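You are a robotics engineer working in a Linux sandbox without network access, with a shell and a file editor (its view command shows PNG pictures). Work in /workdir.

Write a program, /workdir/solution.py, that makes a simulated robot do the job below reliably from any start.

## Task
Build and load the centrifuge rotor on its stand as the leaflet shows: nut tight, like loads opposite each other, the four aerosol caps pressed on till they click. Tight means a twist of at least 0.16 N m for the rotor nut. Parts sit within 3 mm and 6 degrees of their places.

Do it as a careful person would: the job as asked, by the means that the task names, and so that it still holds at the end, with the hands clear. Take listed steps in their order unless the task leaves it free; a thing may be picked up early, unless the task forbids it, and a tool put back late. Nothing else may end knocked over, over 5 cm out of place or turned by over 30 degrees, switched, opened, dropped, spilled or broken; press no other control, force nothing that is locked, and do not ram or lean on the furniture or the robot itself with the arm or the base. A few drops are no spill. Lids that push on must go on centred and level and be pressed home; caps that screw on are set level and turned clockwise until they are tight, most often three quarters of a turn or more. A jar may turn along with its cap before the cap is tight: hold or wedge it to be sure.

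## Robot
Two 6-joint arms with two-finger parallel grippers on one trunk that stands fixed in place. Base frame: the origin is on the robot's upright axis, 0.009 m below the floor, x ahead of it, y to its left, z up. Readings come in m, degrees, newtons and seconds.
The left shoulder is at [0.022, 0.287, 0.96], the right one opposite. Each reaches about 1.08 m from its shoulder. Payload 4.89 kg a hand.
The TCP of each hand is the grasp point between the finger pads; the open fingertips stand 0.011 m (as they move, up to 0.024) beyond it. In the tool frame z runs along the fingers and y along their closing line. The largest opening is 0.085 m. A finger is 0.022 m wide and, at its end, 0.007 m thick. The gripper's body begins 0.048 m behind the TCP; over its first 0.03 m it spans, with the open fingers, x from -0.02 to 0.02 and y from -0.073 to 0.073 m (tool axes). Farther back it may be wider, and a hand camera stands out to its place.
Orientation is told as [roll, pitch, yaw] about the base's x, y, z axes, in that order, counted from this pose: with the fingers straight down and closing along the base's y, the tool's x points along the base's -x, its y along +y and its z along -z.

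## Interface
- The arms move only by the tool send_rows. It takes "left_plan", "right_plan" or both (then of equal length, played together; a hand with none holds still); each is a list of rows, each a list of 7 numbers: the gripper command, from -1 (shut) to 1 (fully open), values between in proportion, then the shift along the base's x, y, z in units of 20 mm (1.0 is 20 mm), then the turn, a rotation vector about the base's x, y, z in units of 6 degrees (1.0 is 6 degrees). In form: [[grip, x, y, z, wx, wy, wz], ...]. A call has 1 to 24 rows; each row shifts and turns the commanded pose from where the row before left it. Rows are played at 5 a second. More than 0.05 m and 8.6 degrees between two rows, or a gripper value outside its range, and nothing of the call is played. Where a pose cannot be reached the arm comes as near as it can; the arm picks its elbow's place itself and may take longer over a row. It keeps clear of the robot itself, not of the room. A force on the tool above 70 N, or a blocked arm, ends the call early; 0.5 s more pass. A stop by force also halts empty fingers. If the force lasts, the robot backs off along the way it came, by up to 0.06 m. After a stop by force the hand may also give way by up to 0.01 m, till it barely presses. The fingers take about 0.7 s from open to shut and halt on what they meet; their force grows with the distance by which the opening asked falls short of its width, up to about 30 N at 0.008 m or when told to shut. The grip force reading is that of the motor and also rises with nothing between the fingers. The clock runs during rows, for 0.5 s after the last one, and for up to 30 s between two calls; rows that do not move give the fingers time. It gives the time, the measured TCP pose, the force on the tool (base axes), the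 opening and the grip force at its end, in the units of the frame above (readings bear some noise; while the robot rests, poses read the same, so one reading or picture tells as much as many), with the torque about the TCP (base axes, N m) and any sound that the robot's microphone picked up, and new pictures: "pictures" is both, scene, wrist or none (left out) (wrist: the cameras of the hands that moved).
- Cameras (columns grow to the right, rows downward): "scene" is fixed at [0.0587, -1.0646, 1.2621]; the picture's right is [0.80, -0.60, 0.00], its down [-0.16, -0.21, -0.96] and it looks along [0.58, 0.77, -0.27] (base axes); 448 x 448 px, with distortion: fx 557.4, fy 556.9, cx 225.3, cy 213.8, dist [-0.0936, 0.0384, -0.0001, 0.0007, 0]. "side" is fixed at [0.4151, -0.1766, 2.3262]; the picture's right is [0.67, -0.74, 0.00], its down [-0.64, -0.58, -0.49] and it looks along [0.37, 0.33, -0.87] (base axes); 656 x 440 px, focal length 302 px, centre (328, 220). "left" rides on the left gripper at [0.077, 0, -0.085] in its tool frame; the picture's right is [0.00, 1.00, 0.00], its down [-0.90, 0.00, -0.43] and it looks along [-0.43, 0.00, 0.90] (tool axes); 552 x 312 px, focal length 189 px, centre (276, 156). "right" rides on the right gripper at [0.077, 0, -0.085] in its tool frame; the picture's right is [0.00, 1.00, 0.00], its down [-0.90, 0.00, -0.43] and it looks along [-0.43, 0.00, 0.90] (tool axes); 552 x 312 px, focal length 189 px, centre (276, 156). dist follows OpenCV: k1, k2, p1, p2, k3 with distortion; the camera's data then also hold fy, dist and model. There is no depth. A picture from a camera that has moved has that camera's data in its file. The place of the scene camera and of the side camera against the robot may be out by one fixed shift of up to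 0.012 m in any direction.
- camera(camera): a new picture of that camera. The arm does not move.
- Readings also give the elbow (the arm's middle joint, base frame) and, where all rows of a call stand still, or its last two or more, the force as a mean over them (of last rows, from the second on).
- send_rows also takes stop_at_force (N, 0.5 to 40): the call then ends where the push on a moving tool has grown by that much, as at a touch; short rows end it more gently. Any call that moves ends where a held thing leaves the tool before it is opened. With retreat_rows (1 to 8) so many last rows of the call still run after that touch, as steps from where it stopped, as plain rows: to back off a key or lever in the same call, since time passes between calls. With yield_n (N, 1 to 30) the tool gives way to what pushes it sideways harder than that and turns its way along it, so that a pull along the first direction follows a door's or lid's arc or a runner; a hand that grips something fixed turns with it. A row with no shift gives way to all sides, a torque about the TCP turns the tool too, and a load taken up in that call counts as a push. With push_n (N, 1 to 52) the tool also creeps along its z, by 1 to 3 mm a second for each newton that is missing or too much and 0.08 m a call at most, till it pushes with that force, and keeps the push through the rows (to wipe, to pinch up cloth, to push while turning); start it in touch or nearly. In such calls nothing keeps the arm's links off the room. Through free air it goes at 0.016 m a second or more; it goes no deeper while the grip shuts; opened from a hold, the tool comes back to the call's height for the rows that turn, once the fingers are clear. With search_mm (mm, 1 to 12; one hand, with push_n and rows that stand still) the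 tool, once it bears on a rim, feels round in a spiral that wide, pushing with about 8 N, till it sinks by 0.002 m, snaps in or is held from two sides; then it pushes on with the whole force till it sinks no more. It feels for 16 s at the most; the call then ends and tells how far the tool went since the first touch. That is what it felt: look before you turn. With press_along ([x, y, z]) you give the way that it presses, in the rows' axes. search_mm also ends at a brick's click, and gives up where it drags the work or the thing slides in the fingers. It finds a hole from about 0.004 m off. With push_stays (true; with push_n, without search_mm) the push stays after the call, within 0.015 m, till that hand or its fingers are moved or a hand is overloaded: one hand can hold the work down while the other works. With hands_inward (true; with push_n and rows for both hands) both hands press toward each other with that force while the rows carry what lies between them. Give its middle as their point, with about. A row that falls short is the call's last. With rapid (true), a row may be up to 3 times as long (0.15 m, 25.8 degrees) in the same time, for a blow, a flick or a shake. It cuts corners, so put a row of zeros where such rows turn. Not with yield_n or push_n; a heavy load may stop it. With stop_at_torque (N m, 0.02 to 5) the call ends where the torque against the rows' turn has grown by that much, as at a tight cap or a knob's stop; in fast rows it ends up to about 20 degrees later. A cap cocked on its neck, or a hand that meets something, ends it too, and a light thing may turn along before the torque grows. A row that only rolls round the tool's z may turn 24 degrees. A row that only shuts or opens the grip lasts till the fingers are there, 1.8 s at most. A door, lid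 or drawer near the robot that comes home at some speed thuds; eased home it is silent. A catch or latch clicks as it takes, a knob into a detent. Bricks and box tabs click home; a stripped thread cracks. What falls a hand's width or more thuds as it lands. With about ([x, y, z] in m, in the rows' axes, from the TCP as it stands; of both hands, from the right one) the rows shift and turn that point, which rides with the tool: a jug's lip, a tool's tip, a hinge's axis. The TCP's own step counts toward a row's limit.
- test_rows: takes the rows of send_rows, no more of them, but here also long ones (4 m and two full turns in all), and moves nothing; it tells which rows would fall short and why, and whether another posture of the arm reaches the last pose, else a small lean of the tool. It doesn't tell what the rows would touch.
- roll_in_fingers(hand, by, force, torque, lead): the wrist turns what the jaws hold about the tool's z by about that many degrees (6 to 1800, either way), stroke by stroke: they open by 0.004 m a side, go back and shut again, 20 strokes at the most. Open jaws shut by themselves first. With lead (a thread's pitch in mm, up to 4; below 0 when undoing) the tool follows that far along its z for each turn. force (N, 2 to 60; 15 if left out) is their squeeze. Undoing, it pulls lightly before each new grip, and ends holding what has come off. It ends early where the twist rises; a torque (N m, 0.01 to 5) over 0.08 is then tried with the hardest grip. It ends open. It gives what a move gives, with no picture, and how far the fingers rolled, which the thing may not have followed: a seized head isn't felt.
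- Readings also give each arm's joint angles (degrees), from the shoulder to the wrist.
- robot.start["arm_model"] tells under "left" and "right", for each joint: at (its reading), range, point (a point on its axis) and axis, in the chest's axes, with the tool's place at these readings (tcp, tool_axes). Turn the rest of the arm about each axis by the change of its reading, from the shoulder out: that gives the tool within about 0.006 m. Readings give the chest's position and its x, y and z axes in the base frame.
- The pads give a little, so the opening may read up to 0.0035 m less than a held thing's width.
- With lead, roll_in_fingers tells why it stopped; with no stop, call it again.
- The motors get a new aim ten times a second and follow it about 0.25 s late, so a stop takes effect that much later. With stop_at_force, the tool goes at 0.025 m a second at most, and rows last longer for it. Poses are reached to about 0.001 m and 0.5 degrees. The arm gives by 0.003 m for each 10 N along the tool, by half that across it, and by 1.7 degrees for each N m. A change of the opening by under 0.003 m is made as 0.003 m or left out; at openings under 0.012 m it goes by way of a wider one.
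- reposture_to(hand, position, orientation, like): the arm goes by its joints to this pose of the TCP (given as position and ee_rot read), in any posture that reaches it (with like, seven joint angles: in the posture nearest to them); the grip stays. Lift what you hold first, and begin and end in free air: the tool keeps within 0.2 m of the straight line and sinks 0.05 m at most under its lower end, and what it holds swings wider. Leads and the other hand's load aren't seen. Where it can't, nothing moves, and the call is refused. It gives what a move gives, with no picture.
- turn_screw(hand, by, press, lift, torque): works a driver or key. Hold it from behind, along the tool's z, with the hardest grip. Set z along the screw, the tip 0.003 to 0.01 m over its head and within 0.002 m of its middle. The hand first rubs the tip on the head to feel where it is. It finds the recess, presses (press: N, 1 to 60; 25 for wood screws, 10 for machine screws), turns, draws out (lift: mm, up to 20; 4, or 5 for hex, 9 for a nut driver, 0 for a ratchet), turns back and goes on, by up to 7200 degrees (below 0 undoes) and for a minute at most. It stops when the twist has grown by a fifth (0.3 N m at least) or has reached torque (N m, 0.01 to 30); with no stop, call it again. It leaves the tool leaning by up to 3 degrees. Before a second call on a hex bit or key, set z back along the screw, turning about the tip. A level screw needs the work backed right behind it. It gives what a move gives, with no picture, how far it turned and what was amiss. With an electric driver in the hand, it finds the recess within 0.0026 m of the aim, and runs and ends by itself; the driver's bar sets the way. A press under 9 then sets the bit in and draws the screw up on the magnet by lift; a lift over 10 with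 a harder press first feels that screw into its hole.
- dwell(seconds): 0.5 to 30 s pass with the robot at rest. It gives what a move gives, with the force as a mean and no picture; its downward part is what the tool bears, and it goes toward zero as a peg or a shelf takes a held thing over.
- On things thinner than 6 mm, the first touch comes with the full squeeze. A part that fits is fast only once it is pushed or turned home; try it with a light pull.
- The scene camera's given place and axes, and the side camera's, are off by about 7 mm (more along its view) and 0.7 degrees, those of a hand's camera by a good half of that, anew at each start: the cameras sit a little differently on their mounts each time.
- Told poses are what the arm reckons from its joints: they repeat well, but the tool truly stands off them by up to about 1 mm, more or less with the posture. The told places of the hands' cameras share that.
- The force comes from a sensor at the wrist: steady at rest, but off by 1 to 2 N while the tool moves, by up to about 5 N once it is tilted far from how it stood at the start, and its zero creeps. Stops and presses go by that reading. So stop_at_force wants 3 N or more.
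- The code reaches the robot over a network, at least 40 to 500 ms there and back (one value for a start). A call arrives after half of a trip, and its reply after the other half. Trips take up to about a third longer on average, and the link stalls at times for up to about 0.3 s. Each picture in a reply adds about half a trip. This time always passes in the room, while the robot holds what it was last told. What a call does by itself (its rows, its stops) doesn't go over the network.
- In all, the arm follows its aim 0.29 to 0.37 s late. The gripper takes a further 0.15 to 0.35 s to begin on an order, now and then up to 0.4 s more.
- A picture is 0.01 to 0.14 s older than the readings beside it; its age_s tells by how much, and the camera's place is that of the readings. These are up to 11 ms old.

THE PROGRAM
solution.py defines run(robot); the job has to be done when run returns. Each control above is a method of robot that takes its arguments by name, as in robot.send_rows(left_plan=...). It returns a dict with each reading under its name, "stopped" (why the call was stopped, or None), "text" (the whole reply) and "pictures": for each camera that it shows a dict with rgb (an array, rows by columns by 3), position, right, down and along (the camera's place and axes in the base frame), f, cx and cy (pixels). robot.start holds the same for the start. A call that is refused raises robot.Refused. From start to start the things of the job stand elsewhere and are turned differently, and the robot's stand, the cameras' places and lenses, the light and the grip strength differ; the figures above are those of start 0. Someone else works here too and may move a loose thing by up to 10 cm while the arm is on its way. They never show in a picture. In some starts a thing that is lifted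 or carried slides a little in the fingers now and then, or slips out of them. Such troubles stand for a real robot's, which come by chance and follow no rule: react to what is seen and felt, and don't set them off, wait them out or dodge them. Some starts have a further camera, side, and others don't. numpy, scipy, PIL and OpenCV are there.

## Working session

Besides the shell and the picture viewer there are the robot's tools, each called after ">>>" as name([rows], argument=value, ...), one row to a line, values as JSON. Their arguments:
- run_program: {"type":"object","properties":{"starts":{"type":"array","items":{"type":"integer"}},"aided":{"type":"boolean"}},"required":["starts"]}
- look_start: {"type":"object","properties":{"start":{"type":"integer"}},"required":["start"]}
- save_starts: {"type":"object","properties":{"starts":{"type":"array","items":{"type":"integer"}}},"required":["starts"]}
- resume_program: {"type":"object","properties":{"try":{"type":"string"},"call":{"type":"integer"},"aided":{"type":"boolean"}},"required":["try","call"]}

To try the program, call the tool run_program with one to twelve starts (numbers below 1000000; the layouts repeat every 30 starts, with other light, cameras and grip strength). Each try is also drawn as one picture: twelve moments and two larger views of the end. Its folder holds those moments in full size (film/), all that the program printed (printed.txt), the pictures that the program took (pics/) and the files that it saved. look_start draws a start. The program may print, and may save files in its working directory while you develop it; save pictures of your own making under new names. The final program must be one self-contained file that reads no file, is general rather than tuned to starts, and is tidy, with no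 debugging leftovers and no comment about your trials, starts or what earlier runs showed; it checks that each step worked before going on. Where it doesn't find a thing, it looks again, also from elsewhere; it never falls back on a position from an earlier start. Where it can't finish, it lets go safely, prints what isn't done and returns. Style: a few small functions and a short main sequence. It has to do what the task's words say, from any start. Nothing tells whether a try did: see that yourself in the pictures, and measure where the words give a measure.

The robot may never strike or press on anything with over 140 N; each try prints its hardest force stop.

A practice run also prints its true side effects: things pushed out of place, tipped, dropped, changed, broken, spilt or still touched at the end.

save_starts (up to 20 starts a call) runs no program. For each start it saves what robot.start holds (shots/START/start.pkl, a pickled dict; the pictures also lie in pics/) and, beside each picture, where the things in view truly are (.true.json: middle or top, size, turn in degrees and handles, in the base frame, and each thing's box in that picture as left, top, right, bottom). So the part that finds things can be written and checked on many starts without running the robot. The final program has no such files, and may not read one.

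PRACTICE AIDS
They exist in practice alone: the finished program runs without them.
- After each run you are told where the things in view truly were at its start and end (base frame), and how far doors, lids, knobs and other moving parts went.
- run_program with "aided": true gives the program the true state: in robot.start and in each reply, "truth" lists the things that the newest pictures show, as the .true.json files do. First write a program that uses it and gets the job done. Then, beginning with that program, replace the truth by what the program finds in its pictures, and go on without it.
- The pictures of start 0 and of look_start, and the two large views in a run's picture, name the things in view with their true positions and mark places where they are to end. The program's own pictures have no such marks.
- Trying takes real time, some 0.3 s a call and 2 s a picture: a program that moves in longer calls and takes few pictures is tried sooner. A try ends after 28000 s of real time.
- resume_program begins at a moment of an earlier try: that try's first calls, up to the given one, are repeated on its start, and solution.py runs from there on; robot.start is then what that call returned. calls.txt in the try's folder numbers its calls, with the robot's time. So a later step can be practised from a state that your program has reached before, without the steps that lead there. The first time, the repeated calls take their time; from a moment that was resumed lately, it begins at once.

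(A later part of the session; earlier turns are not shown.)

```bash
cd /workdir/dev && cat src/1_geometry.py src/2_parts.py; cat lint.py; cat m9.py
```

```text
"""Builds and loads a swing-out centrifuge rotor.

The hand cameras find each part by fitting its edge model to their pictures. A small planner picks
hand, grasp and path, and sets a part down in between where one grasp won't do. Places are 4 x 4
poses in the bench frame: the base frame, raised so that the bench top is at z = 0.
"""
from collections import Counter, namedtuple
from contextlib import contextmanager, suppress
from copy import copy
from functools import cached_property, lru_cache
from itertools import chain, product, zip_longest
from operator import itemgetter

import cv2
import numpy as np
from numpy.linalg import inv, norm
from scipy.spatial.transform import Rotation

X, Y, Z = np.eye(3)
MM = 0.001
FIRST = itemgetter(0)


# ---------------------------------------------------------------- geometry

def shift(p):
    T = np.eye(4)
    T[:3, 3] = p
    return T


def nudge(x):
    """Pose from a shift and a rotation vector."""
    T = shift(x[:3])
    T[:3, :3] = cv2.Rodrigues(np.array(x[3:6], float))[0]
    return T


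def turn(axis, degrees):
    return nudge([0, 0, 0, *(axis * np.radians(degrees))])


def gap(A, B):
    """Shift and rotation vector (degrees) that take pose A to pose B."""
    return B[:3, 3] - A[:3, 3], Rotation.from_matrix(B[:3, :3] @ A[:3, :3].T).as_rotvec(degrees=True)


def apply(T, points):
    return points @ T[:3, :3].T + T[:3, 3]


def apply_each(poses, points):
    return points @ poses[:, :3, :3].transpose(0, 2, 1) + poses[:, None, :3, 3]


def unit(v):
    return v / (norm(v, axis=-1, keepdims=True) + 1e-12)


def dot(a, b):
    return (a * b).sum(-1)


def grid(*axes):
    return np.stack(np.meshgrid(*axes, indexing="ij"), -1).reshape(-1, len(axes)).astype(float)


class Prism:
    """Convex prism (given in mm) as edge samples and bounding planes; without a top, a drawn line."""

    def __init__(self, outline, foot, top=None, at=np.eye(4)):
        a = np.c_[outline, np.zeros(len(outline))] * MM
        b, up = np.roll(a, -1, 0), np.tile(Z, (len(a), 1))
        side, low = unit(np.cross(b - a, Z)), foot * MM * Z
        self.solid = top is not None
        edges = [(a + low, b + low, up, up, True)]
        if self.solid:
            high = top * MM * Z
            edges = [(a + low, b + low, side, -up, True), (a + high, b + high, side, up, True),
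                     (a + low, a + high, side, np.roll(side, 1, 0), len(a) < 9)]
            normals = np.r_[side, [Z, -Z]] @ at[:3, :3].T
            self.planes = np.c_[normals, np.r_[dot(side, a), high[2], -low[2]] + normals @ at[:3, 3]]
        rows = [(p + t * (q - p), unit(q - p), m, n, np.full(3, sharp))
                for *ends, sharp in edges for p, q, m, n in zip(*ends)
                for t in np.linspace(0, 1, 2 * int(norm(q - p) / 0.002 + 1) + 1)[1::2]]
        self.samples = np.array(rows)
        self.samples[:, :4] = self.samples[:, :4] @ at[:3, :3].T
        self.samples[:, 0] += at[:3, 3]


def box(size_x, size_y, foot, top=None, x=0.0, y=0.0, **kw):
    corners = np.array([[-1, -1], [1, -1], [1, 1], [-1, 1]])
    return Prism(corners * [size_x / 2, size_y / 2] + [x, y], foot, top, **kw)


def disc(diameter, foot, top=None, y=0.0, **kw):
    n = 4 * round(3 + diameter / 12)
    t = np.arange(n) * 2 * np.pi / n
    radius = diameter / 2 / np.cos(np.pi / n) ** 0.7
    return Prism(radius * np.c_[np.cos(t), np.sin(t)] + [0, y], foot, top, **kw)


class Shape:
    """Union of prisms."""

    def __init__(self, *prisms):
        planes = [p.planes for p in prisms if p.solid]
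        self.planes = np.concatenate(planes).astype(np.float32)
        self.firsts = np.cumsum([0] + [len(p) for p in planes[:-1]])
        samples = np.random.default_rng(0).permutation(np.concatenate([p.samples for p in prisms]))
        p, _, m, n, sharp = samples.transpose(1, 0, 2)
        filled = sum(self.distance(p + 2e-4 * d) < -1e-5 for d in (m + n, m - n, n - m))
        real = np.where(sharp[:, 0] > 0, filled % 2 == 0, filled == 0)
        self.points, self.tangents, self.face_a, self.face_b, sharp = samples[real].transpose(1, 0, 2)
        self.sharp = sharp[:, 0] > 0
        self.centre = (p.min(0) + p.max(0)) / 2
        self.radius = norm(p - self.centre, axis=1).max()

    def heights(self, points):
        return points.astype(np.float32) @ self.planes[:, :3].T - self.planes[:, 3]

    def distance(self, points):
        return np.maximum.reduceat(self.heights(points), self.firsts, -1).min(-1)

    def hides(self, points, eye):
        """For each point, whether the shape lies between it and the eye."""
        ray = unit(points - eye)
        hidden = norm(self.centre - eye - ray * (ray @ (self.centre - eye))[:, None], axis=1) < self.radius
        if hidden.any():
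            a, b = self.heights(points[hidden]) + 2e-4, self.heights(eye) + 2e-4
            t = a / np.where(a == b, 1e-9, a - b)
            enter = np.maximum.reduceat(np.where(a >= b, t, 0), self.firsts, 1)
            leave = np.minimum.reduceat(np.where(a < b, t, 1), self.firsts, 1)
            hidden[hidden] = (enter < leave).any(1)
        return hidden

    def facing(self, eye):
        """Indices of the samples on edges and outlines that are turned to the eye."""
        a, b = dot(eye - self.points, self.face_a) > 0, dot(eye - self.points, self.face_b) > 0
        return np.flatnonzero(np.where(self.sharp, a | b, a ^ b))


# ---------------------------------------------------------------- the parts

class Kind:
    """A sort of part. Its frame has z up through its middle, with the origin at its foot.

    folds: order of its symmetry about z (0: round); paint: half widths and height range (mm) of the
    piece that has its colour; widths: across x and y at its top and, if they differ, lower down;
    depth: how far below its top the fingers reach; entry: how far above its seat it first meets the
    rotor; short: how far above its seat the fingers have to let it go.
    """

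    def __init__(self, name, shape, colour, paint, folds, widths=(), depth=0, entry=0, short=0, foot=0):
        self.name, self.shape, self.colour, self.folds = name, shape, colour, folds
        self.widths, self.depth, self.entry, self.short = np.array(widths) * MM, depth * MM, entry * MM, short * MM
        self.height = 2 * shape.centre[2]
        x, y, low, high = np.array(paint) * MM
        self.paint = grid([-x, 0, x], [-y, 0, y], [low, (low + high) / 2, high])
        self.span = 0.007 + 0.6 * y
        self.upright = shift(foot * MM * Z)

    def resting(self, R):
        """The pose in which it lies on the bench when turned by R, its middle over the origin."""
        middle = apply(R, self.shape.centre)
        return shift([-middle[0], -middle[1], -apply(R, self.shape.points)[:, 2].min()]) @ R

    @cached_property
    def rests(self):
        """The ways it can lie, the usual one first."""
        if self in (STAND, CROSS):
            return [self.upright]
        if self in TUBES:
            return [self.upright, self.resting(turn(Y, 89))]
        a, b = (87, 79) if self is BUCKET else (90, 90)
        flat, edge, over = (self.resting(R) for R in (turn(Y, a), turn(X, b), turn(Y, 180)))
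        return [self.upright, flat, over] if self is NUT else [self.upright, flat, edge, over]


def cross_shape():
    outlines = ([(34.7, 0), (67.5, 0), (67.5, 18.4), (64.7, 22), (34.7, 22)],
                [(67.5, 0), (76.6, 0), (76.6, 11), (67.5, 11)],
                [(76.6, 0), (87.8, 0), (87.8, 22), (79.4, 22), (76.6, 18.4)])
    prongs = [Prism(outline, -3.7, 3.7, at=turn(Z, angle) @ shift(side * MM * Y) @ turn(X, 90))
              for angle, side, outline in product((0, 90, 180, 270), (-31, 31), outlines)]
    return Shape(disc(33.7, 22, 46), disc(8.2, 46), box(69.4, 69.4, 0, 22), *prongs)


def adapter_kind(colour, bore, places):
    shape = Shape(box(28.7, 44.7, 2.7, 83), box(22, 38, 0, 2.7), *(disc(bore, 83, y=y) for y in places))
    return Kind(colour + " adapter", shape, colour, (11, 19, 8, 80), 2, (28.7, 44.7), depth=18, entry=69, short=7.5)


def tube_kind(colour, body, head, neck, length, entry):
    shape = Shape(disc(head, neck, length), disc(body, body / 3, neck), disc(body / 2, 0, body / 3))
    paint = (head / 4, head / 4, neck + 4, length - 3)
    return Kind(colour + " tube", shape, colour, paint, 0, (head, head, body, body), depth=20, entry=entry, foot=4)


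PIVOT = shift(52.3 * MM * Z)
SPINDLE = box(14, 14, 50, 63.2), disc(7.8, 63.2, 109.5)
DRIVE = Kind("drive", Shape(*SPINDLE), "grey", (0, 0, 0, 0), 4)
STAND = Kind("stand", Shape(disc(214.7, 0, 11), disc(200, 11, 13.4), disc(34, 13.4, 50), *SPINDLE),
             "grey", (62, 62, 11, 13), 4)
CROSS = Kind("cross", cross_shape(), "black", (27, 27, 8, 20), 4, (35, 35), depth=20, entry=60)
NUT = Kind("nut", Shape(disc(20, 0, 4), disc(32.5, 4, 20), disc(21.7, 20), disc(8, 20)), "blue", (9, 9, 6, 18), 0,
           (33, 33), depth=16, entry=6)
BUCKET = Kind("bucket", Shape(box(35.3, 51.2, 0, 74), box(30.5, 46.8, 74), box(41.6, 58, 62.5, 66.4),
                              disc(8, -34.8, 34.8, at=PIVOT @ turn(X, 90))),
              "metal", (13, 20, 20, 72), 2, (41.6, 58, 35.3, 51.2), depth=16, entry=58, short=2.5)
YELLOW_ADAPTER, RED_ADAPTER = ADAPTERS = adapter_kind("yellow", 13.9, (-11.5, 11.5)), adapter_kind("red", 17, (0,))
YELLOW_TUBE, RED_TUBE = TUBES = (tube_kind("yellow", 13.3, 15.9, 65.5, 84, 52),
                                 tube_kind("red", 16.4, 19.3, 89.4, 109, 70))
CAP = Kind("cap", Shape(box(42.1, 58, 0, 69)), "clear", (14, 22, 8, 61), 2, (42, 58), depth=28, entry=60)
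RACK = Kind("rack", Shape(box(250, 34, 0, 40)), "grey", (0, 0, 0, 0), 2)
PATCH = Kind("patch kept free", Shape(disc(120, 0, 40)), "grey", (0, 0, 0, 0), 0)
STOCK = {STAND: 1, CROSS: 1, YELLOW_ADAPTER: 2, RED_ADAPTER: 2, RED_TUBE: 2, YELLOW_TUBE: 4, NUT: 1, BUCKET: 4, CAP: 4}


class Part:
    """A thing and where it is; it moves along with its holder, a hand or another part."""

    def __init__(self, kind, T, holder=None):
        self.kind, self.shape, self.holder = kind, kind.shape, holder
        self.T = self.picked_at = T
        self.fast, self.mouth_seen = False, 0

    @property
    def T(self):
        return self.holder.T @ self.local if self.holder else self.local

    @T.setter
    def T(self, T):
        self.local = inv(self.holder.T) @ T if self.holder else T

    @property
    def middle(self):
        return apply(self.T, self.shape.centre)

    @property
    def edges(self):
        return apply(self.T, self.shape.points)

    def distance(self, points):
        return self.shape.distance(apply(inv(self.T), points))

    def pass_to(self, holder):
        T, self.holder = self.T, holder
        self.T = T


def fingertip(opening):
    """How far beyond the TCP the fingers end."""
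    return -0.031 + 0.055 * np.sqrt(1 - ((opening / 2 - 0.0052) / 0.057) ** 2)


@lru_cache(None)
def gripper_shape(opening_mm):
    """What of the gripper may block its camera's view, in the tool frame."""
    tip, half = fingertip(opening_mm * MM) / MM, opening_mm / 2
    finger = [(half, tip - 45), (half + 20, tip - 45), (half + 16, tip - 14), (half + 9, tip + 1), (half, tip + 1)]
    links = [(10, -100), (60, -100), (half + 32, tip - 46), (half + 4, tip - 44), (10, -62)]
    return Shape(box(42, 80, -140, -47), *(Prism(outline, -width, width, at=turn(Z, side) @ turn(X, 90))
                                           for outline, width in ((finger, 12), (links, 20)) for side in (90, -90)))


import ast,re,collections
s=open('/workdir/solution.py').read(); t=ast.parse(s)
words=collections.Counter(re.findall(r'\w+',s))
for n in ast.walk(t):
    if isinstance(n,(ast.FunctionDef,ast.ClassDef)) and words[n.name]<2 and n.name!='run': print('unused',n.name)
    if isinstance(n,ast.alias) and words[n.asname or n.name]<2: print('unused import',n.name)
    if isinstance(n,ast.FunctionDef):
        st={x.id for x in ast.walk(n) if isinstance(x,ast.Name) and isinstance(x.ctx,ast.Store)}|{a.arg for a in n.args.args}
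        ld={x.id for x in ast.walk(n) if isinstance(x,ast.Name) and isinstance(x.ctx,ast.Load)}
        if st-ld-{'_','self'}: print(n.name,'unused',st-ld-{'_','self'})
        if n.end_lineno-n.lineno>27: print('long',n.name,n.end_lineno-n.lineno)
for n in t.body:
    if isinstance(n,ast.Assign):
        for x in ast.walk(n):
            if isinstance(x,ast.Name) and isinstance(x.ctx,ast.Store) and words[x.id]<2: print('unused const',x.id)
import builtins
defined={x.id for x in ast.walk(t) if isinstance(x,ast.Name) and isinstance(x.ctx,ast.Store)}|{n.name for n in ast.walk(t) if isinstance(n,(ast.FunctionDef,ast.ClassDef))}|{n.asname or n.name for n in ast.walk(t) if isinstance(n,ast.alias)}|{a.arg for a in ast.walk(t) if isinstance(a,ast.arg)}|set(dir(builtins))|{n.name for n in ast.walk(t) if isinstance(n,ast.ExceptHandler)}
print('undefined',{x.id for x in ast.walk(t) if isinstance(x,ast.Name)}-defined, len(s.splitlines()))
from m8 import *
for run,t in [a.split(':') for a in sys.argv[1:]]:
    b,seats,R,cs=after(run,int(t)); held=[t for t in b.things if t.holder in b.arms]
    if held: b.forget(held[0])
    views=[view_at(R,b,c) for c in cs[:3]]
    t0=time.time(); check_bench(b,views); take_stock(b,views,True); print(run,round(time.time()-t0),[k.name for k in b.missing()])
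```

```bash
cd /workdir/dev && cat src/3_vision.py src/4_find.py
```

```text
# ---------------------------------------------------------------- pictures

def sharpness(image):
    """How much steeper its strongest edges are than after a blur of two pixels."""
    fine, coarse = (cv2.magnitude(cv2.Sobel(i, -1, 1, 0), cv2.Sobel(i, -1, 0, 1)) + 1e-6
                    for i in (image, cv2.GaussianBlur(image, (0, 0), 2)))
    return np.median((cv2.dilate(fine, np.ones((3, 3))) / coarse)[coarse >= np.percentile(coarse, 99)])


class View:
    """A hand camera's picture, with its edge and colour maps."""

    def __init__(self, arm, picture):
        self.arm, self.rgb = arm, picture["rgb"]
        self.f, self.centre = picture["f"], np.array([picture["cx"], picture["cy"]]) - 0.5
        self.told = shift(picture["position"])
        self.told[:3, :3] = Rotation.from_matrix(np.c_[picture["right"], picture["down"], picture["along"]]).as_matrix()
        self.gripper, self.tool = gripper_shape(round(arm.opening / MM)), arm.told

    @property
    def T(self):
        return shift(-self.arm.origin) @ self.told @ self.arm.mount

    def carried_along(self):
        """The same picture as if taken from where the hand is now: true to what the hand holds."""
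        view = copy(self)
        view.told, view.unblocked = self.arm.told @ inv(self.tool) @ self.told, np.ones(self.rgb.shape[:2], bool)
        return view

    def as_then(self, things):
        """The things, with the one in the hand where it was when the picture was taken."""
        tool = shift(-self.arm.origin) @ self.tool
        return [Part(t.kind, tool @ t.local) if t.holder is self.arm else t for t in things]

    def project(self, points, T=np.eye(4)):
        q = apply(inv(self.T) @ T, points)
        return self.f * q[..., :2] / np.maximum(q[..., 2:], 1e-3) + self.centre

    def inside(self, uv):
        return ((uv > 3) & (uv < np.array(self.rgb.shape[1::-1]) - 4)).all(-1)

    def pixels(self, uv):
        uv = np.clip(uv + 0.5, 0, np.array(self.rgb.shape[1::-1]) - 1).astype(int)
        return uv[..., 1], uv[..., 0]

    def shows(self, points, things=()):
        """Which points are in the picture and hidden neither by the gripper nor by the things."""
        uv, eye = self.project(points), self.T[:3, 3]
        seen = self.inside(uv) & self.unblocked[self.pixels(uv)]
        for thing in things:
            back = inv(thing.T)
            seen[seen] = ~thing.shape.hides(apply(back, points[seen]), apply(back, eye))
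        return seen

    def covered(self, things):
        """The pixels that the things take up."""
        mask = np.zeros(self.rgb.shape[:2], np.uint8)
        for thing in things:
            uv = self.project(thing.shape.points, thing.T)
            if self.inside(uv).any() and abs(uv).max() < 3000:
                cv2.fillConvexPoly(mask, cv2.convexHull(np.round(uv).astype(np.int32)), 1)
        return cv2.dilate(mask, np.ones((5, 5))) > 0

    @cached_property
    def unblocked(self):
        rows, columns = self.rgb.shape[:2]
        vu = grid(np.arange(1, rows, 3), np.arange(1, columns, 3))
        camera = inv(self.tool) @ self.told @ self.arm.mount
        ends = apply(camera, np.c_[(vu[:, ::-1] - self.centre) / self.f, np.ones(len(vu))])
        hidden = self.gripper.hides(ends, camera[:3, 3]).reshape(len(range(1, rows, 3)), -1)
        return cv2.resize(hidden.astype(np.float32), (columns, rows)) < 0.2

    @cached_property
    def lab(self):
        """The picture in Lab colours, sharpened if it is soft."""
        lab = cv2.GaussianBlur(cv2.cvtColor(self.rgb.astype(np.float32) / 255, cv2.COLOR_RGB2Lab), (0, 0), 0.6)
        light = lab[..., 0].copy()
        lab[..., 0] += np.clip(4 * (2.45 - sharpness(light)), 0, 2.5) * (light - cv2.GaussianBlur(light, (0, 0), 1))
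        return lab

    @cached_property
    def slopes(self):
        """For twelve directions, how clearly an edge runs across them at or next to each pixel."""
        gx, gy = (cv2.Sobel(self.lab, -1, *order, scale=1 / 8) for order in ((1, 0), (0, 1)))
        xx, xy, yy = (cv2.GaussianBlur(dot(a, b), (0, 0), 0.6) for a, b in ((gx, gx), (gx, gy), (gy, gy)))
        power, maps = xx + yy + 1e-6, []
        strength = power / (power + 1.5 + 0.5 * cv2.GaussianBlur(power, (0, 0), 3))
        for t in np.arange(12) * np.pi / 12:
            c, s = float(np.cos(t)), float(np.sin(t))
            aligned = (c * c * xx + 2 * c * s * xy + s * s * yy) / power
            maps.append(cv2.GaussianBlur(255 * strength * cv2.pow(aligned, 6), (0, 0), 0.8).astype(np.uint8))
        return np.array(maps)

    @cached_property
    def tint(self):
        """Logarithm of each colour channel over that of the white bench."""
        image = np.log(cv2.GaussianBlur(self.rgb.astype(np.float32), (0, 0), 1) + 8)
        spots = grid(np.arange(0.62, 1.1, 0.012), np.arange(-0.45, 0.45, 0.012), [0])
        bench = image[self.pixels(self.project(spots[self.shows(spots)]))]
        bench = bench if len(bench) > 20 else image[::8, ::8].reshape(-1, 3)
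        white = np.median(bench[bench.min(1) >= np.median(bench.min(1))], 0)
        self.arm.casts.append(white - white[1])
        return image - white[1] - np.median(self.arm.casts, 0)

    @cached_property
    def colours(self):
        r, g, b = self.tint.transpose(2, 0, 1)
        blue = ((b - r > 0.42) & (b - g > 0.24)).astype(np.uint8)
        for contour in cv2.findContours(blue, cv2.RETR_EXTERNAL, cv2.CHAIN_APPROX_SIMPLE)[0]:
            cv2.fillConvexPoly(blue, cv2.convexHull(contour), 1)
        neutral = abs(b - r) < 0.22 - 0.1 * g
        glinting = cv2.morphologyEx(g, cv2.MORPH_GRADIENT, np.ones((9, 9))) > 0.3
        return {"red": (r - g > 0.45) & (g - b < 0.5 * (r - g)), "yellow": (g - b > 0.35) & (r - g < 0.4) & (r > g),
                "blue": blue > 0, "clear": (b - r > 0.12) & (b - r < 0.7) & (b - g > 0.04),
                "black": (g < -0.7) & (abs(g - r) < 0.25), "grey": neutral & (g < -0.14) & (g > -0.8),
                "metal": neutral * np.maximum(np.minimum(-g, 1) * (g < -0.14), 0.4 * glinting)}

    def nearest_edges(self, uv, normals, reach):
        """Offset along each normal to the likeliest edge, and how clear (0 to 1) that edge is."""
        s = np.arange(-np.ceil(reach) - 1.5, np.ceil(reach) + 1.6, 0.5)
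        line = (uv[:, None] + s[:, None] * normals[:, None]).astype(np.float32)
        along = (normals[:, None, ::-1] * [1, -1]).astype(np.float32)
        profile = sum(cv2.remap(self.lab, line + k * along, None, cv2.INTER_CUBIC, borderMode=cv2.BORDER_REPLICATE)
                      for k in (-1, 0, 1)) / 3
        g, s = norm(profile[:, 2:] - profile[:, :-2], axis=2), s[2:-2]
        peaks = g[:, 1:-1] * ((g[:, 1:-1] >= g[:, :-2]) & (g[:, 1:-1] > g[:, 2:]))
        i, k = np.arange(len(uv)), (np.sqrt(peaks) * np.exp(-(s / reach) ** 2)).argmax(1)
        a, b, c = g[i, k], g[i, k + 1], g[i, k + 2]
        offset = s[k] + np.clip((a - c) / (a - 2 * b + c - 1e-6), -1, 1) / 4
        return offset, peaks[i, k] ** 2 / (peaks[i, k] ** 2 + 4)


class Outline:
    """The edge samples of a part that a view should show."""

    def __init__(self, view, part, things=(), most=400):
        self.view, self.part = view, part
        shape, eye = part.shape, apply(inv(part.T), view.T[:3, 3])
        i = shape.facing(eye)[:most]
        i = i[~shape.hides(shape.points[i], eye)]
        opaque = [t for t in things if t is not part and t.kind is not CAP]
        seen = view.shows(apply(part.T, shape.points[i]), opaque)
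        self.points, self.tangents = shape.points[i[seen]], shape.tangents[i[seen]]
        self.share = seen.sum() / max(len(seen), 1)
        self.weight = self.share / max(norm(eye - shape.centre), 0.2) ** 2
        self.slack = max(1, 0.13 / norm(eye - self.points, axis=1).min(initial=1))

    def trace(self):
        """Places in the picture and the normals there."""
        uv, ahead = self.view.project(np.array([self.points, self.points + 1e-4 * self.tangents]), self.part.T)
        return uv, unit(ahead - uv)[:, ::-1] * [1, -1]

    def likeness(self, offsets):
        """How well it lies on edges after each of these shifts, in the picture or in space."""
        uv, normals = self.trace()
        bins = np.round(np.arctan2(normals[:, 1], normals[:, 0]) * 12 / np.pi).astype(int) % 12
        if offsets.shape[1] == 2:
            moved = uv + offsets[:, None]
        else:
            moved = self.view.project(apply(self.part.T, self.points) + offsets[:, None])
        return self.view.slopes[(bins, *self.view.pixels(moved))].mean(1) / 255

    def match(self, reach):
        """Pairs the samples with edges; over a long reach, by sliding the whole outline."""
        uv, self.normals = self.trace()
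        if reach > 6:
            offsets = grid(*[np.arange(-reach, reach + 1)] * 2)
            scores = self.likeness(offsets) * (1 - 0.1 * dot(offsets, offsets) / reach ** 2)
            self.targets, self.clarity = uv + offsets[scores.argmax()], np.full(len(uv), scores.max() ** 2)
        else:
            offset, self.clarity = self.view.nearest_edges(uv, self.normals, reach)
            self.targets = uv + offset[:, None] * self.normals

    def misses(self):
        return dot(self.view.project(self.points, self.part.T) - self.targets, self.normals)

    def support(self):
        """The share of it that lies right on an edge."""
        self.match(1.5 * self.slack)
        return np.mean(self.clarity * (abs(self.misses()) < 0.8 * self.slack))


def outlines(views, parts, things=(), most=400):
    every = (Outline(view, part, things, most) for view in views for part in parts
             if view.inside(view.project(part.shape.points[:40], part.T)).sum() > 4)
    return [o for o in every if o.share > 0.15 and len(o.points) > 8]


def fit(lines, place, spread, reaches):
    """Adjusts the numbers that place() takes, each zero give or take its spread, till the outlines lie on edges."""
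    spread = np.asarray(spread, float)
    x, free = np.zeros(len(spread)), np.eye(len(spread))[spread > 0]

    def misses(x):
        place(x * spread)
        return np.concatenate([o.misses() for o in lines])

    for reach in reaches if lines else ():
        for o in lines:
            o.match(reach)
        trust = np.concatenate([o.clarity * min(1, 80 * o.share / len(o.points)) for o in lines])
        r, step = misses(x), np.zeros(len(free))
        J = np.array([misses(x + 1e-3 * e) - r for e in free]).T / 1e-3
        for width in np.array([2, 1.4, 1, 1, 1]) * 0.3 * reach:
            w = trust / (1 + ((r + J @ step) / width) ** 2) ** 2
            step = -np.linalg.solve(J.T @ (J * w[:, None]) + np.eye(len(free)), J.T @ (w * r) + free @ x)
        x = x + step @ free
        place(x * spread)


def refine(part, lines, frame, spread, reaches=(4, 3, 2, 1.5)):
    """Fits a part's pose; the spread is for shifts along and turns about the axes of the frame."""
    before = inv(frame) @ part.T

    def place(x):
        part.T = frame @ nudge(x) @ before

    fit(lines, place, spread, reaches)


def support(lines):
    return np.average([o.support() for o in lines], weights=[o.weight for o in lines]) if lines else 0.0


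# ---------------------------------------------------------------- finding the parts

SLIDING, TUMBLING = (0.01, 0.01, 0, 0, 0, 0.2), (0.01, 0.01, 0.01, 0.2, 0.2, 0.2)
BENCH_X, BENCH_Y = np.arange(0.5, 1.18, 0.005), np.arange(-0.65, 0.7, 0.005)
FOUND, SURE = 0.42, 0.6
LOOKALIKE = {BUCKET: 0.55}  # what grey clutter, such as the leaflet's drawings, may score


def colour_share(views, kind, T, things=()):
    """How much of the part's painted piece shows its colour."""
    points, hits = apply(T, kind.paint), []
    for view in views:
        hits.extend(view.colours[kind.colour][view.pixels(view.project(points[view.shows(points, things)]))])
    return np.count_nonzero(hits) / max(len(hits), 1)


def colour_spots(views, kind, rest, count, things=(), heights=(0,)):
    """Places over the bench, other than the things', at which the views agree on the kind's colour."""
    alike = [t for t in things if kind.colour in (t.kind.colour, "grey", "metal")]
    paint = apply(rest, kind.paint)
    cells = grid(BENCH_X, BENCH_Y, np.add.outer(heights, [paint[:, 2].min(), paint[:, 2].max()]).ravel())
    votes, voters = np.zeros(len(cells)), np.full(len(cells), 0.3)
    for view in views:
        weight = view.shows(cells) * np.minimum(1, 0.12 / dot(cells - view.T[:3, 3], cells - view.T[:3, 3]))
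        pixels = view.pixels(view.project(cells))
        free = ~view.covered(alike)[pixels]
        votes += weight * free * view.colours[kind.colour][pixels]
        voters += weight * np.where(free, 1, 0.4)
    share = (votes / voters).reshape(len(BENCH_X), len(BENCH_Y), -1, 2).prod(3)
    size = max(1.0, np.ptp(paint[:, :2], axis=0).mean() / 0.015)
    score = np.atleast_3d(cv2.GaussianBlur(share, (0, 0), size) - 0.8 * cv2.GaussianBlur(share, (0, 0), size + 3))
    spots = []
    while len(spots) < count and score.max() > 0.03:
        i, j, k = np.unravel_index(score.argmax(), score.shape)
        spots.append(np.array([BENCH_X[i], BENCH_Y[j], paint[:, 2].mean() + heights[k]]))
        distance = np.hypot(BENCH_X[:, None] - BENCH_X[i], BENCH_Y - BENCH_Y[j])
        score *= np.interp(distance / kind.span, [1.3, 1.4, 3], [0, 0.6, 1])[..., None]
    return spots


def turned_poses(kind, rest, spot):
    """The part in each of its distinct turns about the upright, with its painted piece at the spot."""
    standing = abs(rest[2, 2]) > 0.9
    span = (360 / kind.folds if kind.folds else 1) if standing else 180 if kind is CAP else 360
    centred = shift(-apply(rest, kind.paint).mean(0) * [1, 1, 0]) @ rest
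    step = 4 if kind is CROSS or kind in TUBES else 10
    return [shift(spot * [1, 1, 0]) @ turn(Z, yaw) @ centred for yaw in np.arange(0, span, step)]


def best_views(views, spot, things, count):
    probes = spot + grid([-0.02, 0.02], [-0.02, 0.02], [-0.005, 0.02])
    worth = [view.shows(probes, things).mean() ** 2 / norm(view.T[:3, 3] - spot) for view in views]
    return [views[i] for i in np.argsort(worth)[::-1][:count] if worth[i] > 0.3 * max(worth)]


def match_at(views, kind, poses, things):
    """The part as it fits the pictures best when slid a little from one of the poses, and a score for it."""
    spot = apply(poses[0], kind.paint).mean(0)
    views = best_views(views, spot, things, 4)
    moves = grid(*[np.arange(-kind.span, kind.span, 0.002)] * 2, [0])
    best, part = 0.0, Part(kind, poses[0])
    for T in poses:
        lines = outlines(views[:3], [Part(kind, T)], most=400 if kind is CROSS else 90)
        scores = sum(o.share * o.likeness(o.view.project(spot + moves) - o.view.project(spot)) for o in lines)
        scores = scores / (0.3 + sum(o.share for o in lines))
        if np.max(scores) > best:
            best, part.T = scores.max(), shift(moves[scores.argmax()]) @ T
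    refine(part, outlines(views, [part], things), shift(part.middle), SLIDING, (7, 4, 3, 2, 1.5))
    return presence(views, part, things), part


def rough_matches(views, kind, poses):
    """Parts in the poses, the likeliest first, by views that needn't quite agree on their place."""
    offsets = grid(*[np.arange(-12, 13, 1.5)] * 2)
    views = best_views(views, apply(poses[0], kind.paint).mean(0), (), 4)
    return sorted((Part(kind, T) for T in poses), key=lambda part: -sum(
        o.share * o.likeness(offsets).max() for o in outlines(views, [part], most=400 if kind is CROSS else 90)))


def match_tumbled(views, kind, spot, things):
    """As match_at, for a part that may lean on or lie on top of other things."""
    poses = [nudge([*spot, *spin]) @ shift(-kind.paint.mean(0)) for spin in Rotation.random(2000, 0).as_rotvec()]
    poses = [T for T in poses if kind is not CROSS or T[2, 2] > 0.3]
    views, parts = best_views(views, spot, things, 4), rough_matches(views, kind, poses)
    for count, reaches in ((40, (14, 6, 5, 4)), (15, (5, 4, 3)), (5, (3, 2, 1.5))):
        for part in parts[:count]:
            refine(part, outlines(views, [part], things), shift(part.middle), TUMBLING, reaches)
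        parts = sorted(parts[:count], key=lambda part: -presence(views, part, things))
    return presence(views, parts[0], things) * is_borne(parts[0], things), parts[0]


def is_borne(part, things):
    """Whether the part is neither sunk in the bench nor afloat."""
    lowest = part.edges[:, 2].min()
    gaps = (min(t.distance(part.edges).min(), part.distance(t.edges).min()) for t in things)
    return lowest > -0.003 and min([lowest, *gaps]) < 0.006


def presence(views, part, things):
    """How surely (0 to 1) the views show the part at its place."""
    others = [t for t in things if t is not part]
    return support(outlines(views, [part], others)) * min(1, 1.4 * colour_share(views, part.kind, part.T, others))


def credibility(views, part):
    """From 0 to 1: how well the views see a place; clutter looks like anything from afar or from one side."""
    weights = sorted(o.weight for o in outlines(views, [part]))
    return min(1, 0.5 + sum(weights[-4:-1]) / 30)


def mouth_evidence(view, part, things):
    """From -1 to 1: how clearly the view shows a cap or an adapter open at the end where it should be.

    A cap's open end shows one blue wall less than its closed one. An adapter's shows dark bores.
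    """
    sight = view.T[:3, 3] - part.middle
    slant, others = unit(sight) @ part.T[:3, 2], [t for t in things if t is not part]
    face = grid(np.linspace(-0.011, 0.011, 7), np.linspace(-0.018, 0.018, 11), [0])
    near, far = (apply(part.T, face + part.kind.height * Z * top) for top in (slant > 0, slant < 0))
    if part.kind is CAP:
        blueness, free = view.tint[..., 2] - view.tint[..., 0], ~view.covered(others)
        ends = [view.pixels(view.project(end[view.shows(end)])) for end in (near, far)]
        near, far = (np.log(np.maximum(blueness[end][free[end]], 0.03)) for end in ends)
        if not 0.42 < abs(slant) < 0.88 or min(len(near), len(far)) < 30:
            return 0
        top_near = (np.median(near) - np.median(far) + 0.33) / 0.6
    else:
        if abs(slant) < 0.42 or view.shows(near, others).mean() < 0.9:
            return 0
        light = view.tint[..., 0][view.pixels(view.project(near))].reshape(7, 11)
        top_near = ((light[0] + light[6]) / 2 - light[3]).max() / 0.15 - 1
    return np.clip(top_near, -1, 1) * np.sign(slant) * min(1, 0.15 / dot(sight, sight))


def flip(part):
    part.T = part.T @ shift(part.kind.height * Z) @ turn(Y, 180)


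def calibrate(arms, views, parts, reaches):
    """Fits the cameras' mounts and the bench's height, along with the parts that show them."""
    mounts, origins, poses = [a.mount for a in arms], [a.origin for a in arms], [p.T for p in parts]

    def place(x):
        for arm, mount, origin, change in zip(arms, mounts, origins, x[1:19].reshape(2, 9)):
            arm.mount, arm.origin = mount @ nudge(change), origin + change[6:] + x[0] * Z
        for part, T, (dx, dy, yaw) in zip(parts, poses, x[19:].reshape(-1, 3)):
            part.T = T @ nudge([dx, dy, 0, 0, 0, yaw])

    lines = [o for o in outlines(views, parts, parts, most=250) if o.share > 0.5 and o.weight > 3]
    spread = [0.01] + 2 * (3 * [0.005] + 3 * [0.01] + 3 * [2e-4]) + len(parts) * [0.01, 0.01, 0.1]
    fit(lines, place, spread, reaches)
    return support(lines)
```

```bash
cd /workdir/dev && cat src/5_arm.py src/6_plan.py
```

```text
# ---------------------------------------------------------------- the arms

DOWN = turn(Y, 180)
FINGER_PLAY, WIDE = 0.011, 0.085
USUAL_BENCH_HEIGHT = 0.74  # where the calibration starts from
UPPER_ARM, FOREARM, WRIST_ASIDE, WRIST_LINK, HAND = 0.425, 0.392, 0.134, 0.1, 0.242
LOWEST, HIGHEST = np.array([-80, -40, 14, -50, 22, -170]), np.array([80, 100, 150, 260, 158, 170])


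class Trouble(Exception):
    """A step didn't work."""


def bearing(force):
    """The options with which a move bears straight down with this force."""
    return {"push_n": float(np.clip(force, 1, 52)), "press_along": [0, 0, -1]}


class Arm:
    def __init__(self, robot, name):
        self.robot, self.name = robot, name
        self.mirror = np.array([1, 1 if name == "left" else -1, 1])
        self.foot = np.add(robot.start["arm_model"][name]["point"][0], robot.start["chest position"])
        self.mount, self.origin, self.casts = np.eye(4), USUAL_BENCH_HEIGHT * Z, []
        self.heard, self.gripped = "", 0
        self.read(robot.start)
        self.aim, self.arrivals, self.wanted = self.told, 1, self.opening

    def read(self, reply):
        self.stopped, self.heard = reply["stopped"], self.heard + reply.get("heard", "")
        self.opening, self.squeeze = reply[self.name + "_opening"], reply[self.name + "_grasp_force"]
        self.force, self.moment = np.array(reply[self.name + "_force"]), np.array(reply[self.name + "_moment"])
        self.told = shift(reply[self.name + "_position"])
        self.told[:3, :3] = Rotation.from_euler("xyz", reply[self.name + "_ee_rot"], degrees=True).as_matrix()
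        self.told = self.told @ DOWN

    @property
    def T(self):
        return shift(-self.origin) @ self.told

    @property
    def shoulder(self):
        return self.foot - self.origin

    def joints(self, poses):
        """Joint angles for tool poses, elbow up."""
        x, z = poses[:, :3, 0] * self.mirror, poses[:, :3, 2] * self.mirror
        wrist = (poses[:, :3, 3] - self.shoulder) * self.mirror - HAND * z
        aside = np.arcsin(np.minimum(WRIST_ASIDE / norm(wrist[:, :2], axis=1), 1))
        heading = np.arctan2(wrist[:, 1], wrist[:, 0]) + aside
        out = np.c_[np.cos(heading), np.sin(heading), 0 * heading]
        across = np.cross(Z, out)
        link = unit(np.cross(z, across))
        far, high = dot(wrist - WRIST_LINK * link, out), (wrist - WRIST_LINK * link)[:, 2]
        stretch = (far ** 2 + high ** 2 - UPPER_ARM ** 2 - FOREARM ** 2) / (2 * UPPER_ARM * FOREARM)
        elbow, yaw = np.arccos(np.clip([stretch, -dot(z, across)], -1, 1))
        lean = np.arctan2(far, high) - np.arctan2(FOREARM * np.sin(elbow), UPPER_ARM + FOREARM * np.cos(elbow))
        pitch = lean + elbow + np.arctan2(link[:, 2], dot(link, out))
        roll = np.arctan2(dot(np.cross(link, x), z), -dot(link, x))
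        return np.degrees(np.c_[-heading, lean, elbow, pitch, yaw, roll])

    def reaches(self, poses):
        q = self.joints(np.reshape(poses, (-1, 4, 4)))
        return ((q > LOWEST) & (q < HIGHEST)).all(1)

    def links(self, q):
        """Tool poses for joint angles, and for each some points along the wrist and forearm."""
        swing, lean, elbow, pitch, yaw, roll = np.radians(q).T[..., None]
        out, across = np.cos(swing) * X - np.sin(swing) * Y, np.sin(swing) * X + np.cos(swing) * Y

        def towards(angle):
            return np.sin(angle) * out + np.cos(angle) * Z

        link, forearm = towards(lean + elbow - pitch + np.pi / 2), towards(lean + elbow)
        corner = UPPER_ARM * towards(lean) + FOREARM * forearm - WRIST_ASIDE * across
        z = -np.cos(yaw) * across + np.sin(yaw) * np.cross(across, link)
        x = -np.cos(roll) * link + np.sin(roll) * np.cross(z, link)
        points = [corner + d * link for d in (-0.025, 0.04)] + [corner + d * across for d in (0.06, 0.15)]
        points += [corner + 0.127 * across - d * forearm for d in (0, 0.07, 0.14, 0.21)]
        poses = np.tile(np.eye(4), (len(q), 1, 1))
        x, z = x * self.mirror, z * self.mirror
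        tcp = (corner + WRIST_LINK * link) * self.mirror + HAND * z + self.shoulder
        poses[:, :3] = np.stack([x, np.cross(z, x), z, tcp], 2)
        return poses, np.stack(points, 1) * self.mirror + self.shoulder

    def send(self, steps, **options):
        """Plays steps (shift, turn in degrees) and keeps track of the commanded pose. True if all were played."""
        grip = min(1, self.wanted / 0.0425 - 1)
        rows = [[float(v) for v in (grip, *(move / 0.02), *(spin / 6))] for move, spin in steps]
        try:
            self.read(self.robot.send_rows(**{self.name + "_plan": rows}, **options))
        except self.robot.Refused as refusal:
            raise Trouble(f"a move was refused: {refusal}") from refusal
        for move, spin in steps:
            self.move_aim(move, spin)
        move, spin = gap(self.aim, self.told)
        astray = self.stopped or "push_n" in options or norm(move) > 0.003
        self.arrivals = 0 if astray else min(self.arrivals + 1, 5)
        self.move_aim(move / max(self.arrivals, 1), spin / max(self.arrivals, 1))
        if self.opening < 0.7 * self.gripped or self.gripped and "left the tool" in (self.stopped or ""):
            self.gripped = 0
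            raise Trouble("the part slipped out of the fingers")
        return not self.stopped

    def move_aim(self, move, spin):
        place = self.aim[:3, 3]
        self.aim = nudge([*(place + move), *np.radians(spin)]) @ shift(-place) @ self.aim

    def follow(self, poses, pace=0.04, **options):
        """Goes through the poses in straight lines. False if something stopped the arm."""
        steps, last = [], shift(-self.origin) @ self.aim
        for pose in poses:
            move, spin = gap(last, pose)
            count = int(max(norm(move) / pace, norm(spin) / 8.4)) + 1
            steps, last = steps + count * [(move / count, spin / count)], pose
        return all(self.send(steps[i:i + 24], **options) for i in range(0, len(steps), 24))

    def stay(self, rows=1, **options):
        return self.send(rows * [(np.zeros(3), np.zeros(3))], **options)

    def push(self, force, rows=3, **options):
        self.stay(rows, **bearing(force), **options)

    def grip(self, width, more=0):
        self.wanted = 0
        self.stay()
        if not -0.0045 < self.opening - width < 0.0045 + more:
            raise Trouble("the fingers didn't close on the part")
        self.gripped = width

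    def let_go(self):
        self.gripped, self.wanted = 0, max(self.opening, 0.005) + FINGER_PLAY
        self.stay()

    def look(self):
        reply = self.robot.camera(camera=self.name)
        self.heard += reply.get("heard", "")
        return View(self, reply["pictures"][self.name])


# ---------------------------------------------------------------- planning

HOVER, PADS = 0.085, 0.012 * Z
STRAIGHT, SKEWS, WIDER_PER_DEGREE = (0,), (0, 14, -14, 28, -28), 0.0007
Grasp = namedtuple("Grasp", "T width tilt cost")
Move = namedtuple("Move", "cost arm part grasp start skew goal final")


def raised(T, height):
    return shift(height * Z) @ T


@lru_cache(None)
def hand_balls(opening):
    """Centres (tool frame) and radii of balls that enclose the hand, with a margin."""
    tip, half = fingertip(opening) / MM, opening / 2 / MM
    one_side = [(grid([-11, -4, 4, 11], [half, half + 7.5], tip - np.array([0, 6, 12, 20, 30])), 0.8),
                (grid([-7, 7], [half + 10], tip - np.array([22, 32])), 6),
                (grid([-12, 0, 12], [half + 7, half + 18], [tip - 45]), 10),
                (grid([-12, 12], [half / 2 + 10, half / 2 + 26, half / 2 + 39], [tip / 2 - 52]), 12),
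                (grid([-15, 15], np.arange(6, 70, 12), [-53]), 7),
                (grid([-11, 11], [8, 25, 42, 58], [-66, -80]), 12)]
    body = [(grid([0], [0], [-108, -140, -175]), 44), (grid([0], [0], [-215, -262]), 56),
            (grid([82], [0], [-96]), 27), (grid([-42], [0], [-96]), 24)]
    groups = body + one_side + [(centres * [1, -1, 1], radius) for centres, radius in one_side]
    return np.concatenate([c for c, _ in groups]) * MM, np.concatenate([np.full(len(c), r) for c, r in groups]) * MM


def room_around(centres, radii, things):
    """For rows of balls, how far (up to 3 cm) each row stays from the bench and the things."""
    room = np.minimum(centres[..., 2] - radii, 0.03)
    for thing in things:
        offset = centres - thing.middle
        near = dot(offset, offset) < (thing.shape.radius + radii + 0.03) ** 2
        if near.any():
            distance = thing.distance(centres[near]) - np.broadcast_to(radii, near.shape)[near]
            room[near] = np.minimum(room[near], distance)
    return room.min(1)


def clearance(arm, poses, opening, things, held=None):
    """For each tool pose, how clear arm, hand and load are; -1 where out of reach."""
    q, room = arm.joints(poses), np.full(len(poses), -1.0)
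    centres, radii = hand_balls(round(opening, 4))
    if held:
        load = apply(held.local, held.shape.points[:120])
        centres, radii = np.r_[centres, load], np.r_[radii, np.zeros(len(load))]
    reached = np.flatnonzero(arm.reaches(poses))
    for i in (reached[k:k + 100] for k in range(0, len(reached), 100)):
        wrist = arm.links(q[i])[1]
        room[i] = room_around(np.concatenate([apply_each(poses[i], centres), wrist], 1),
                              np.r_[radii, np.full(wrist.shape[1], 0.06)], things)
    return room


def top_grasps(kind, yaws, depth):
    """Tool poses in the part's frame that reach so deep below its top, with every lean about the closing line."""
    for yaw, tilt in product(yaws, range(-70, 71, 10)):
        width, lean = kind.widths[int(yaw == 0)], turn(Y, -tilt)
        frame = shift((kind.height - depth + 0.011 * abs(lean[0]).sum()) * Z) @ turn(Z, yaw)
        yield Grasp(frame @ lean @ DOWN @ shift((0.011 - fingertip(width)) * Z), width, tilt, 0)


def tip_grasps(kind, yaws):
    """The same with the fingertips, from all round: at its top, middle and foot, and end to end."""
    levels = [(kind.height - 0.009, kind.widths), *((share * kind.height, kind.widths[-2:]) for share in (0.42, 0.13))]
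    holds = [(shift(height * Z) @ turn(Z, yaw), widths[int(yaw == 0)]) for height, widths in levels for yaw in yaws]
    holds.append((shift(kind.shape.centre) @ turn(X, 90), kind.height))
    for (frame, width), tilt in product(holds, range(-160, 181, 20)):
        cos, sin = np.cos(np.radians(tilt)), np.sin(np.radians(tilt))
        inset = min(0.007, (kind.widths.min() / 2 - 0.0015) / (abs(cos) + abs(sin)))
        contact = [np.sign(round(cos * sin, 3)) * (inset - 0.011), 0, fingertip(width) - inset]
        yield Grasp(frame @ turn(Y, -tilt) @ DOWN @ inv(shift(contact)), width, tilt, 0.5)


@lru_cache(None)
def grasps(kind):
    """Those grasps in which nothing but the pads touches the part."""
    def fits(grasp):
        pads = grid(np.linspace(-0.012, 0.012, 9), np.array([-0.5, 0.5]) * (grasp.width + 0.002),
                    fingertip(grasp.width) - np.arange(-0.001, 0.04, 0.003))
        centres, radii = hand_balls(grasp.width + 0.003)
        return (grasp.width < 0.075 and kind.shape.distance(apply(grasp.T, pads)).min() > 0
                and (kind.shape.distance(apply(grasp.T, centres)) > radii - 0.003).all())

    yaws = range(0, 90, 15) if kind is CROSS else (0, 90) if kind.folds else (0,)
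    return [*top_grasps(kind, yaws, kind.depth), *(() if kind is CROSS else filter(fits, tip_grasps(kind, yaws)))]


def symmetries(kind):
    return np.array([turn(Z, angle) for angle in range(0, 360, 360 // (kind.folds or 24))])


def spun(poses, point, degrees):
    """The poses after a turn about the upright through a point that is given in their own frame."""
    moved = poses @ shift(point)
    moved[..., :3, :3] = turn(Z, degrees)[:3, :3] @ moved[..., :3, :3]
    return moved @ shift(-point)


def hold_costs(arms, kind, every, poses, things, skew=0, hover=HOVER):
    """For each pose of a part, arm and grasp: how awkward it is, and under which of the part's symmetries."""
    tools = np.array(poses)[:, None, None] @ symmetries(kind) @ np.array([g.T for g in every])[:, None]
    tools, play = spun(tools, PADS, skew), FINGER_PLAY + WIDER_PER_DEGREE * abs(skew)
    widths, surcharges = np.array([(g.width, g.cost) for g in every]).T[..., None]
    lean, sideways = np.degrees(np.arccos(np.clip(-tools[..., 2, 2], -1, 1))), abs(tools[..., 2, 1])
    fair = (lean < 62) & (sideways < (0.75 if kind.folds else 0.3)) & (widths + play < WIDE + 0.006)
    costs = np.full((len(arms), *lean.shape), np.inf)
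    for (cost, arm), width in product(zip(costs, arms), {g.width for g in every}):
        able, room = fair & (widths == width), np.ones(lean.shape)
        able[able] = arm.reaches(raised(tools[able], hover))
        for rise, opening in ((0, width + play), (0, width), (0.035, width + play)):
            room[able] = np.minimum(room[able], clearance(arm, raised(tools[able], rise), min(opening, WIDE), things))
            able &= room > 0
        q = arm.joints(tools[able])
        strain = (lean[able] / 50) ** 2 + (q[:, 5] / 170) ** 6 + (16 / q[:, 2]) ** 2 + abs(q[:, 5]) / 600
        cost[able] = strain + 0.001 / (room[able] + 0.001)
    costs += surcharges + sideways
    return costs.min(3).transpose(1, 0, 2), costs.argmin(3).transpose(1, 0, 2)


def pick_costs(arms, part, things, skews):
    """As hold_costs for a part where it is, with the skew between it and the closing fingers."""
    every = grasps(part.kind)
    costs, turns = zip(*(hold_costs(arms, part.kind, every, [part.T], things, skew, 0.05) for skew in skews))
    costs = np.concatenate(costs) + np.sqrt(np.abs(skews))[:, None, None]
    return costs.min(0), np.choose(costs.argmin(0), np.concatenate(turns)), np.take(skews, costs.argmin(0))


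def can_pick(bench, part, things, skews=SKEWS):
    return np.isfinite(pick_costs(bench.arms, part, [t for t in things if t is not part], skews)[0]).any()


def lane_to(bench, part, things):
    """The patches of the bench that an arm is low over while it takes the part from among the things."""
    costs, turns, skews = pick_costs(bench.arms, part, things, SKEWS)
    a, g = np.unravel_index(costs.argmin(), costs.shape)
    tool = spun(part.T @ symmetries(part.kind)[turns[a, g]] @ grasps(part.kind)[g].T, PADS, skews[a, g])
    wrist = bench.arms[a].links(bench.arms[a].joints(tool[None]))[1][0]
    hand = apply(tool, np.linspace(0 * Z, -HAND * Z, 4))
    return [Part(PATCH, shift([x, y, 0])) for x, y, z in (*wrist, *hand) if z < 0.16]


def free_spots(bench, kind, things):
    """Roomy places among those the parts came from, handy for one arm, the other, and both."""
    cells = grid(BENCH_X[::3], BENCH_Y[::3], [0.01])
    cells = cells[[cv2.pointPolygonTest(bench.area, (x, y), True) > 0.01 for x, y, _ in cells]]
    room = np.min([t.distance(cells) for t in things], 0)
    fits = room > kind.shape.radius + 0.008
    cells, room = cells[fits], np.minimum(room[fits], 0.11)
    stretch = [np.maximum(norm((cells - arm.shoulder)[:, :2], axis=1) - 0.78, 0) for arm in bench.arms]
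    aside = 0.1 * norm(cells - bench.stand.middle, axis=1)
    best = {np.argmax(room - s - aside) for s in (*stretch, sum(stretch))} if len(cells) else ()
    return [cells[i] * [1, 1, 0] for i in best]


def resting_places(bench, kind, things):
    """Poses in which a part can be set down for a while."""
    return [shift(spot) @ turn(Z, yaw) @ rest for spot in free_spots(bench, kind, things)
            for rest in kind.rests[int(kind in TUBES):]
            for yaw in range(0, 360 if abs(rest[2, 2]) < 0.5 else 360 // (kind.folds or 360), 30)]


def plan_move(bench, part, goals, stops=(), skews=STRAIGHT):
    """The first move that gets a part to one of the goals, a low one if it can: straight there, or to a stop."""
    kind, things, poses = part.kind, bench.others(part), [*goals, *stops]
    if part.holder:
        arms, every = [part.holder], [Grasp(inv(part.local), part.holder.opening, 0, 0)]
        first = first_turns = skews = np.zeros((1, 1), int)
    else:
        arms, every = bench.arms, grasps(kind)
        first, first_turns, skews = pick_costs(arms, part, things, skews)
    costs, turns = hold_costs(arms, kind, every, poses, things)
    flat = costs.reshape(len(poses), -1)
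    legs = np.array([(row + flat).min(1) for row in flat]) + 3
    onward = np.r_[[400 * (goal[2, 3] - goals[0][2, 3]) for goal in goals], np.full(len(stops), np.inf)]
    for _ in range(3):
        onward = np.minimum(onward, (legs + onward).min(1))
    total = 3 + first + costs + onward[:, None, None]
    stop, a, g = np.unravel_index(total.argmin(), total.shape)
    start, end = part.T @ symmetries(kind)[first_turns[a, g]], poses[stop] @ symmetries(kind)[turns[stop, a, g]]
    return Move(total.min(), arms[a], part, every[g], start, skews[a, g], end, stop < len(goals))


def best_move(bench, parts, seat):
    """The first move that gets one of the parts into the seat, without a stop unless that is awkward."""
    goals = [raised(seat.T, seat.kind.short + more) for more in ((0, 0.007) if seat.kind.short else (0,))]
    moves = [plan_move(bench, part, goals) for part in parts]
    if min(move.cost for move in moves) > 7:
        moves = [plan_move(bench, part, goals, resting_places(bench, part.kind, bench.others(part))) for part in parts]
    move = min(moves, key=FIRST)  #DEV
    note("plan", move.part.kind.name, move.cost, move.arm.name, (round(move.grasp[1] * 1000), move.grasp[2], int(move.skew)), move.start[:3, 3], move.goal[:3, 3], move.final)  #DEV
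    return min(moves, key=FIRST)


def lifted(arm, T, height):
    """The pose raised to a height, and drawn in as far as the arm needs to reach it."""
    inward = unit((arm.shoulder - T[:3, 3]) * [1, 1, 0])
    tries = np.array([shift(d * inward) @ raised(T, max(height - T[2, 3], 0)) for d in np.arange(0, 0.2, 0.004)])
    return tries[arm.reaches(tries).argmax()]


def sweep(arm, A, B):
    """Poses from A to B with the joints turning evenly, one for each row."""
    qa, qb = arm.joints(np.array([A, B]))
    fine = arm.links(np.linspace(qa, qb, 9))[0]
    size = max(max(norm(move) / 0.038, norm(spin) / 8) for move, spin in map(gap, fine, fine[1:]))
    return arm.links(np.linspace(qa, qb, int(np.ceil(8 * size - 0.02)) + 1))[0][1:]


def route(arm, start, goal, opening, things, held=None):
    """The lowest way from start to goal that keeps well clear of the things."""
    def climb(T, height):
        return [lifted(arm, T, h) for h in (*np.arange(T[2, 3], height, 0.07), height)]

    start, end = lifted(arm, start, 0), lifted(arm, goal, 0)
    if not arm.reaches([start, end]).all():
        raise Trouble("a pose is out of reach")
    ends = clearance(arm, np.array([start, end]), opening, things, held)
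    best, shortfall = None, np.inf
    for height in np.arange(min(start[2, 3], end[2, 3]), 0.42, 0.03):
        corners = climb(start, height) + climb(end, height)[::-1]
        if arm.reaches(corners).all():
            way = np.concatenate([[start]] + [sweep(arm, A, B) for A, B in zip(corners, corners[1:])])
            q = arm.joints(way)
            dense = arm.links(np.concatenate([q[:-1] + t * np.diff(q, axis=0) for t in (0.33, 0.67)] + [q]))[0]
            wanted = np.min([room + 0.15 * norm(dense[:, :3, 3] - T[:3, 3], axis=1) - 0.002
                             for room, T in zip(ends, (start, end))] + [np.full(len(dense), 0.018)], 0)
            room = clearance(arm, dense, opening, things, held)
            missing = norm(np.maximum(wanted - room, 0), 4)
            if missing < shortfall and room.min() > min(0, ends.min() - 0.001):
                best, shortfall = [*way[1:-1], goal], missing
            if shortfall <= 0:
                break
    if best is None:
        raise Trouble("there is no clear way for the arm")
    return best


def camera_pose(point, distance, elevation, azimuth, row=110):
    """The tool pose from which its camera sees the point in the given row of the picture."""
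    slant = 25.5 + np.degrees(np.arctan((row - 156) / 189))
    sight = shift(point) @ turn(Z, azimuth) @ turn(Y, elevation - 90) @ shift(distance * Z)
    return sight @ turn(Y, slant) @ DOWN @ shift([-0.077, 0, 0.085])
```

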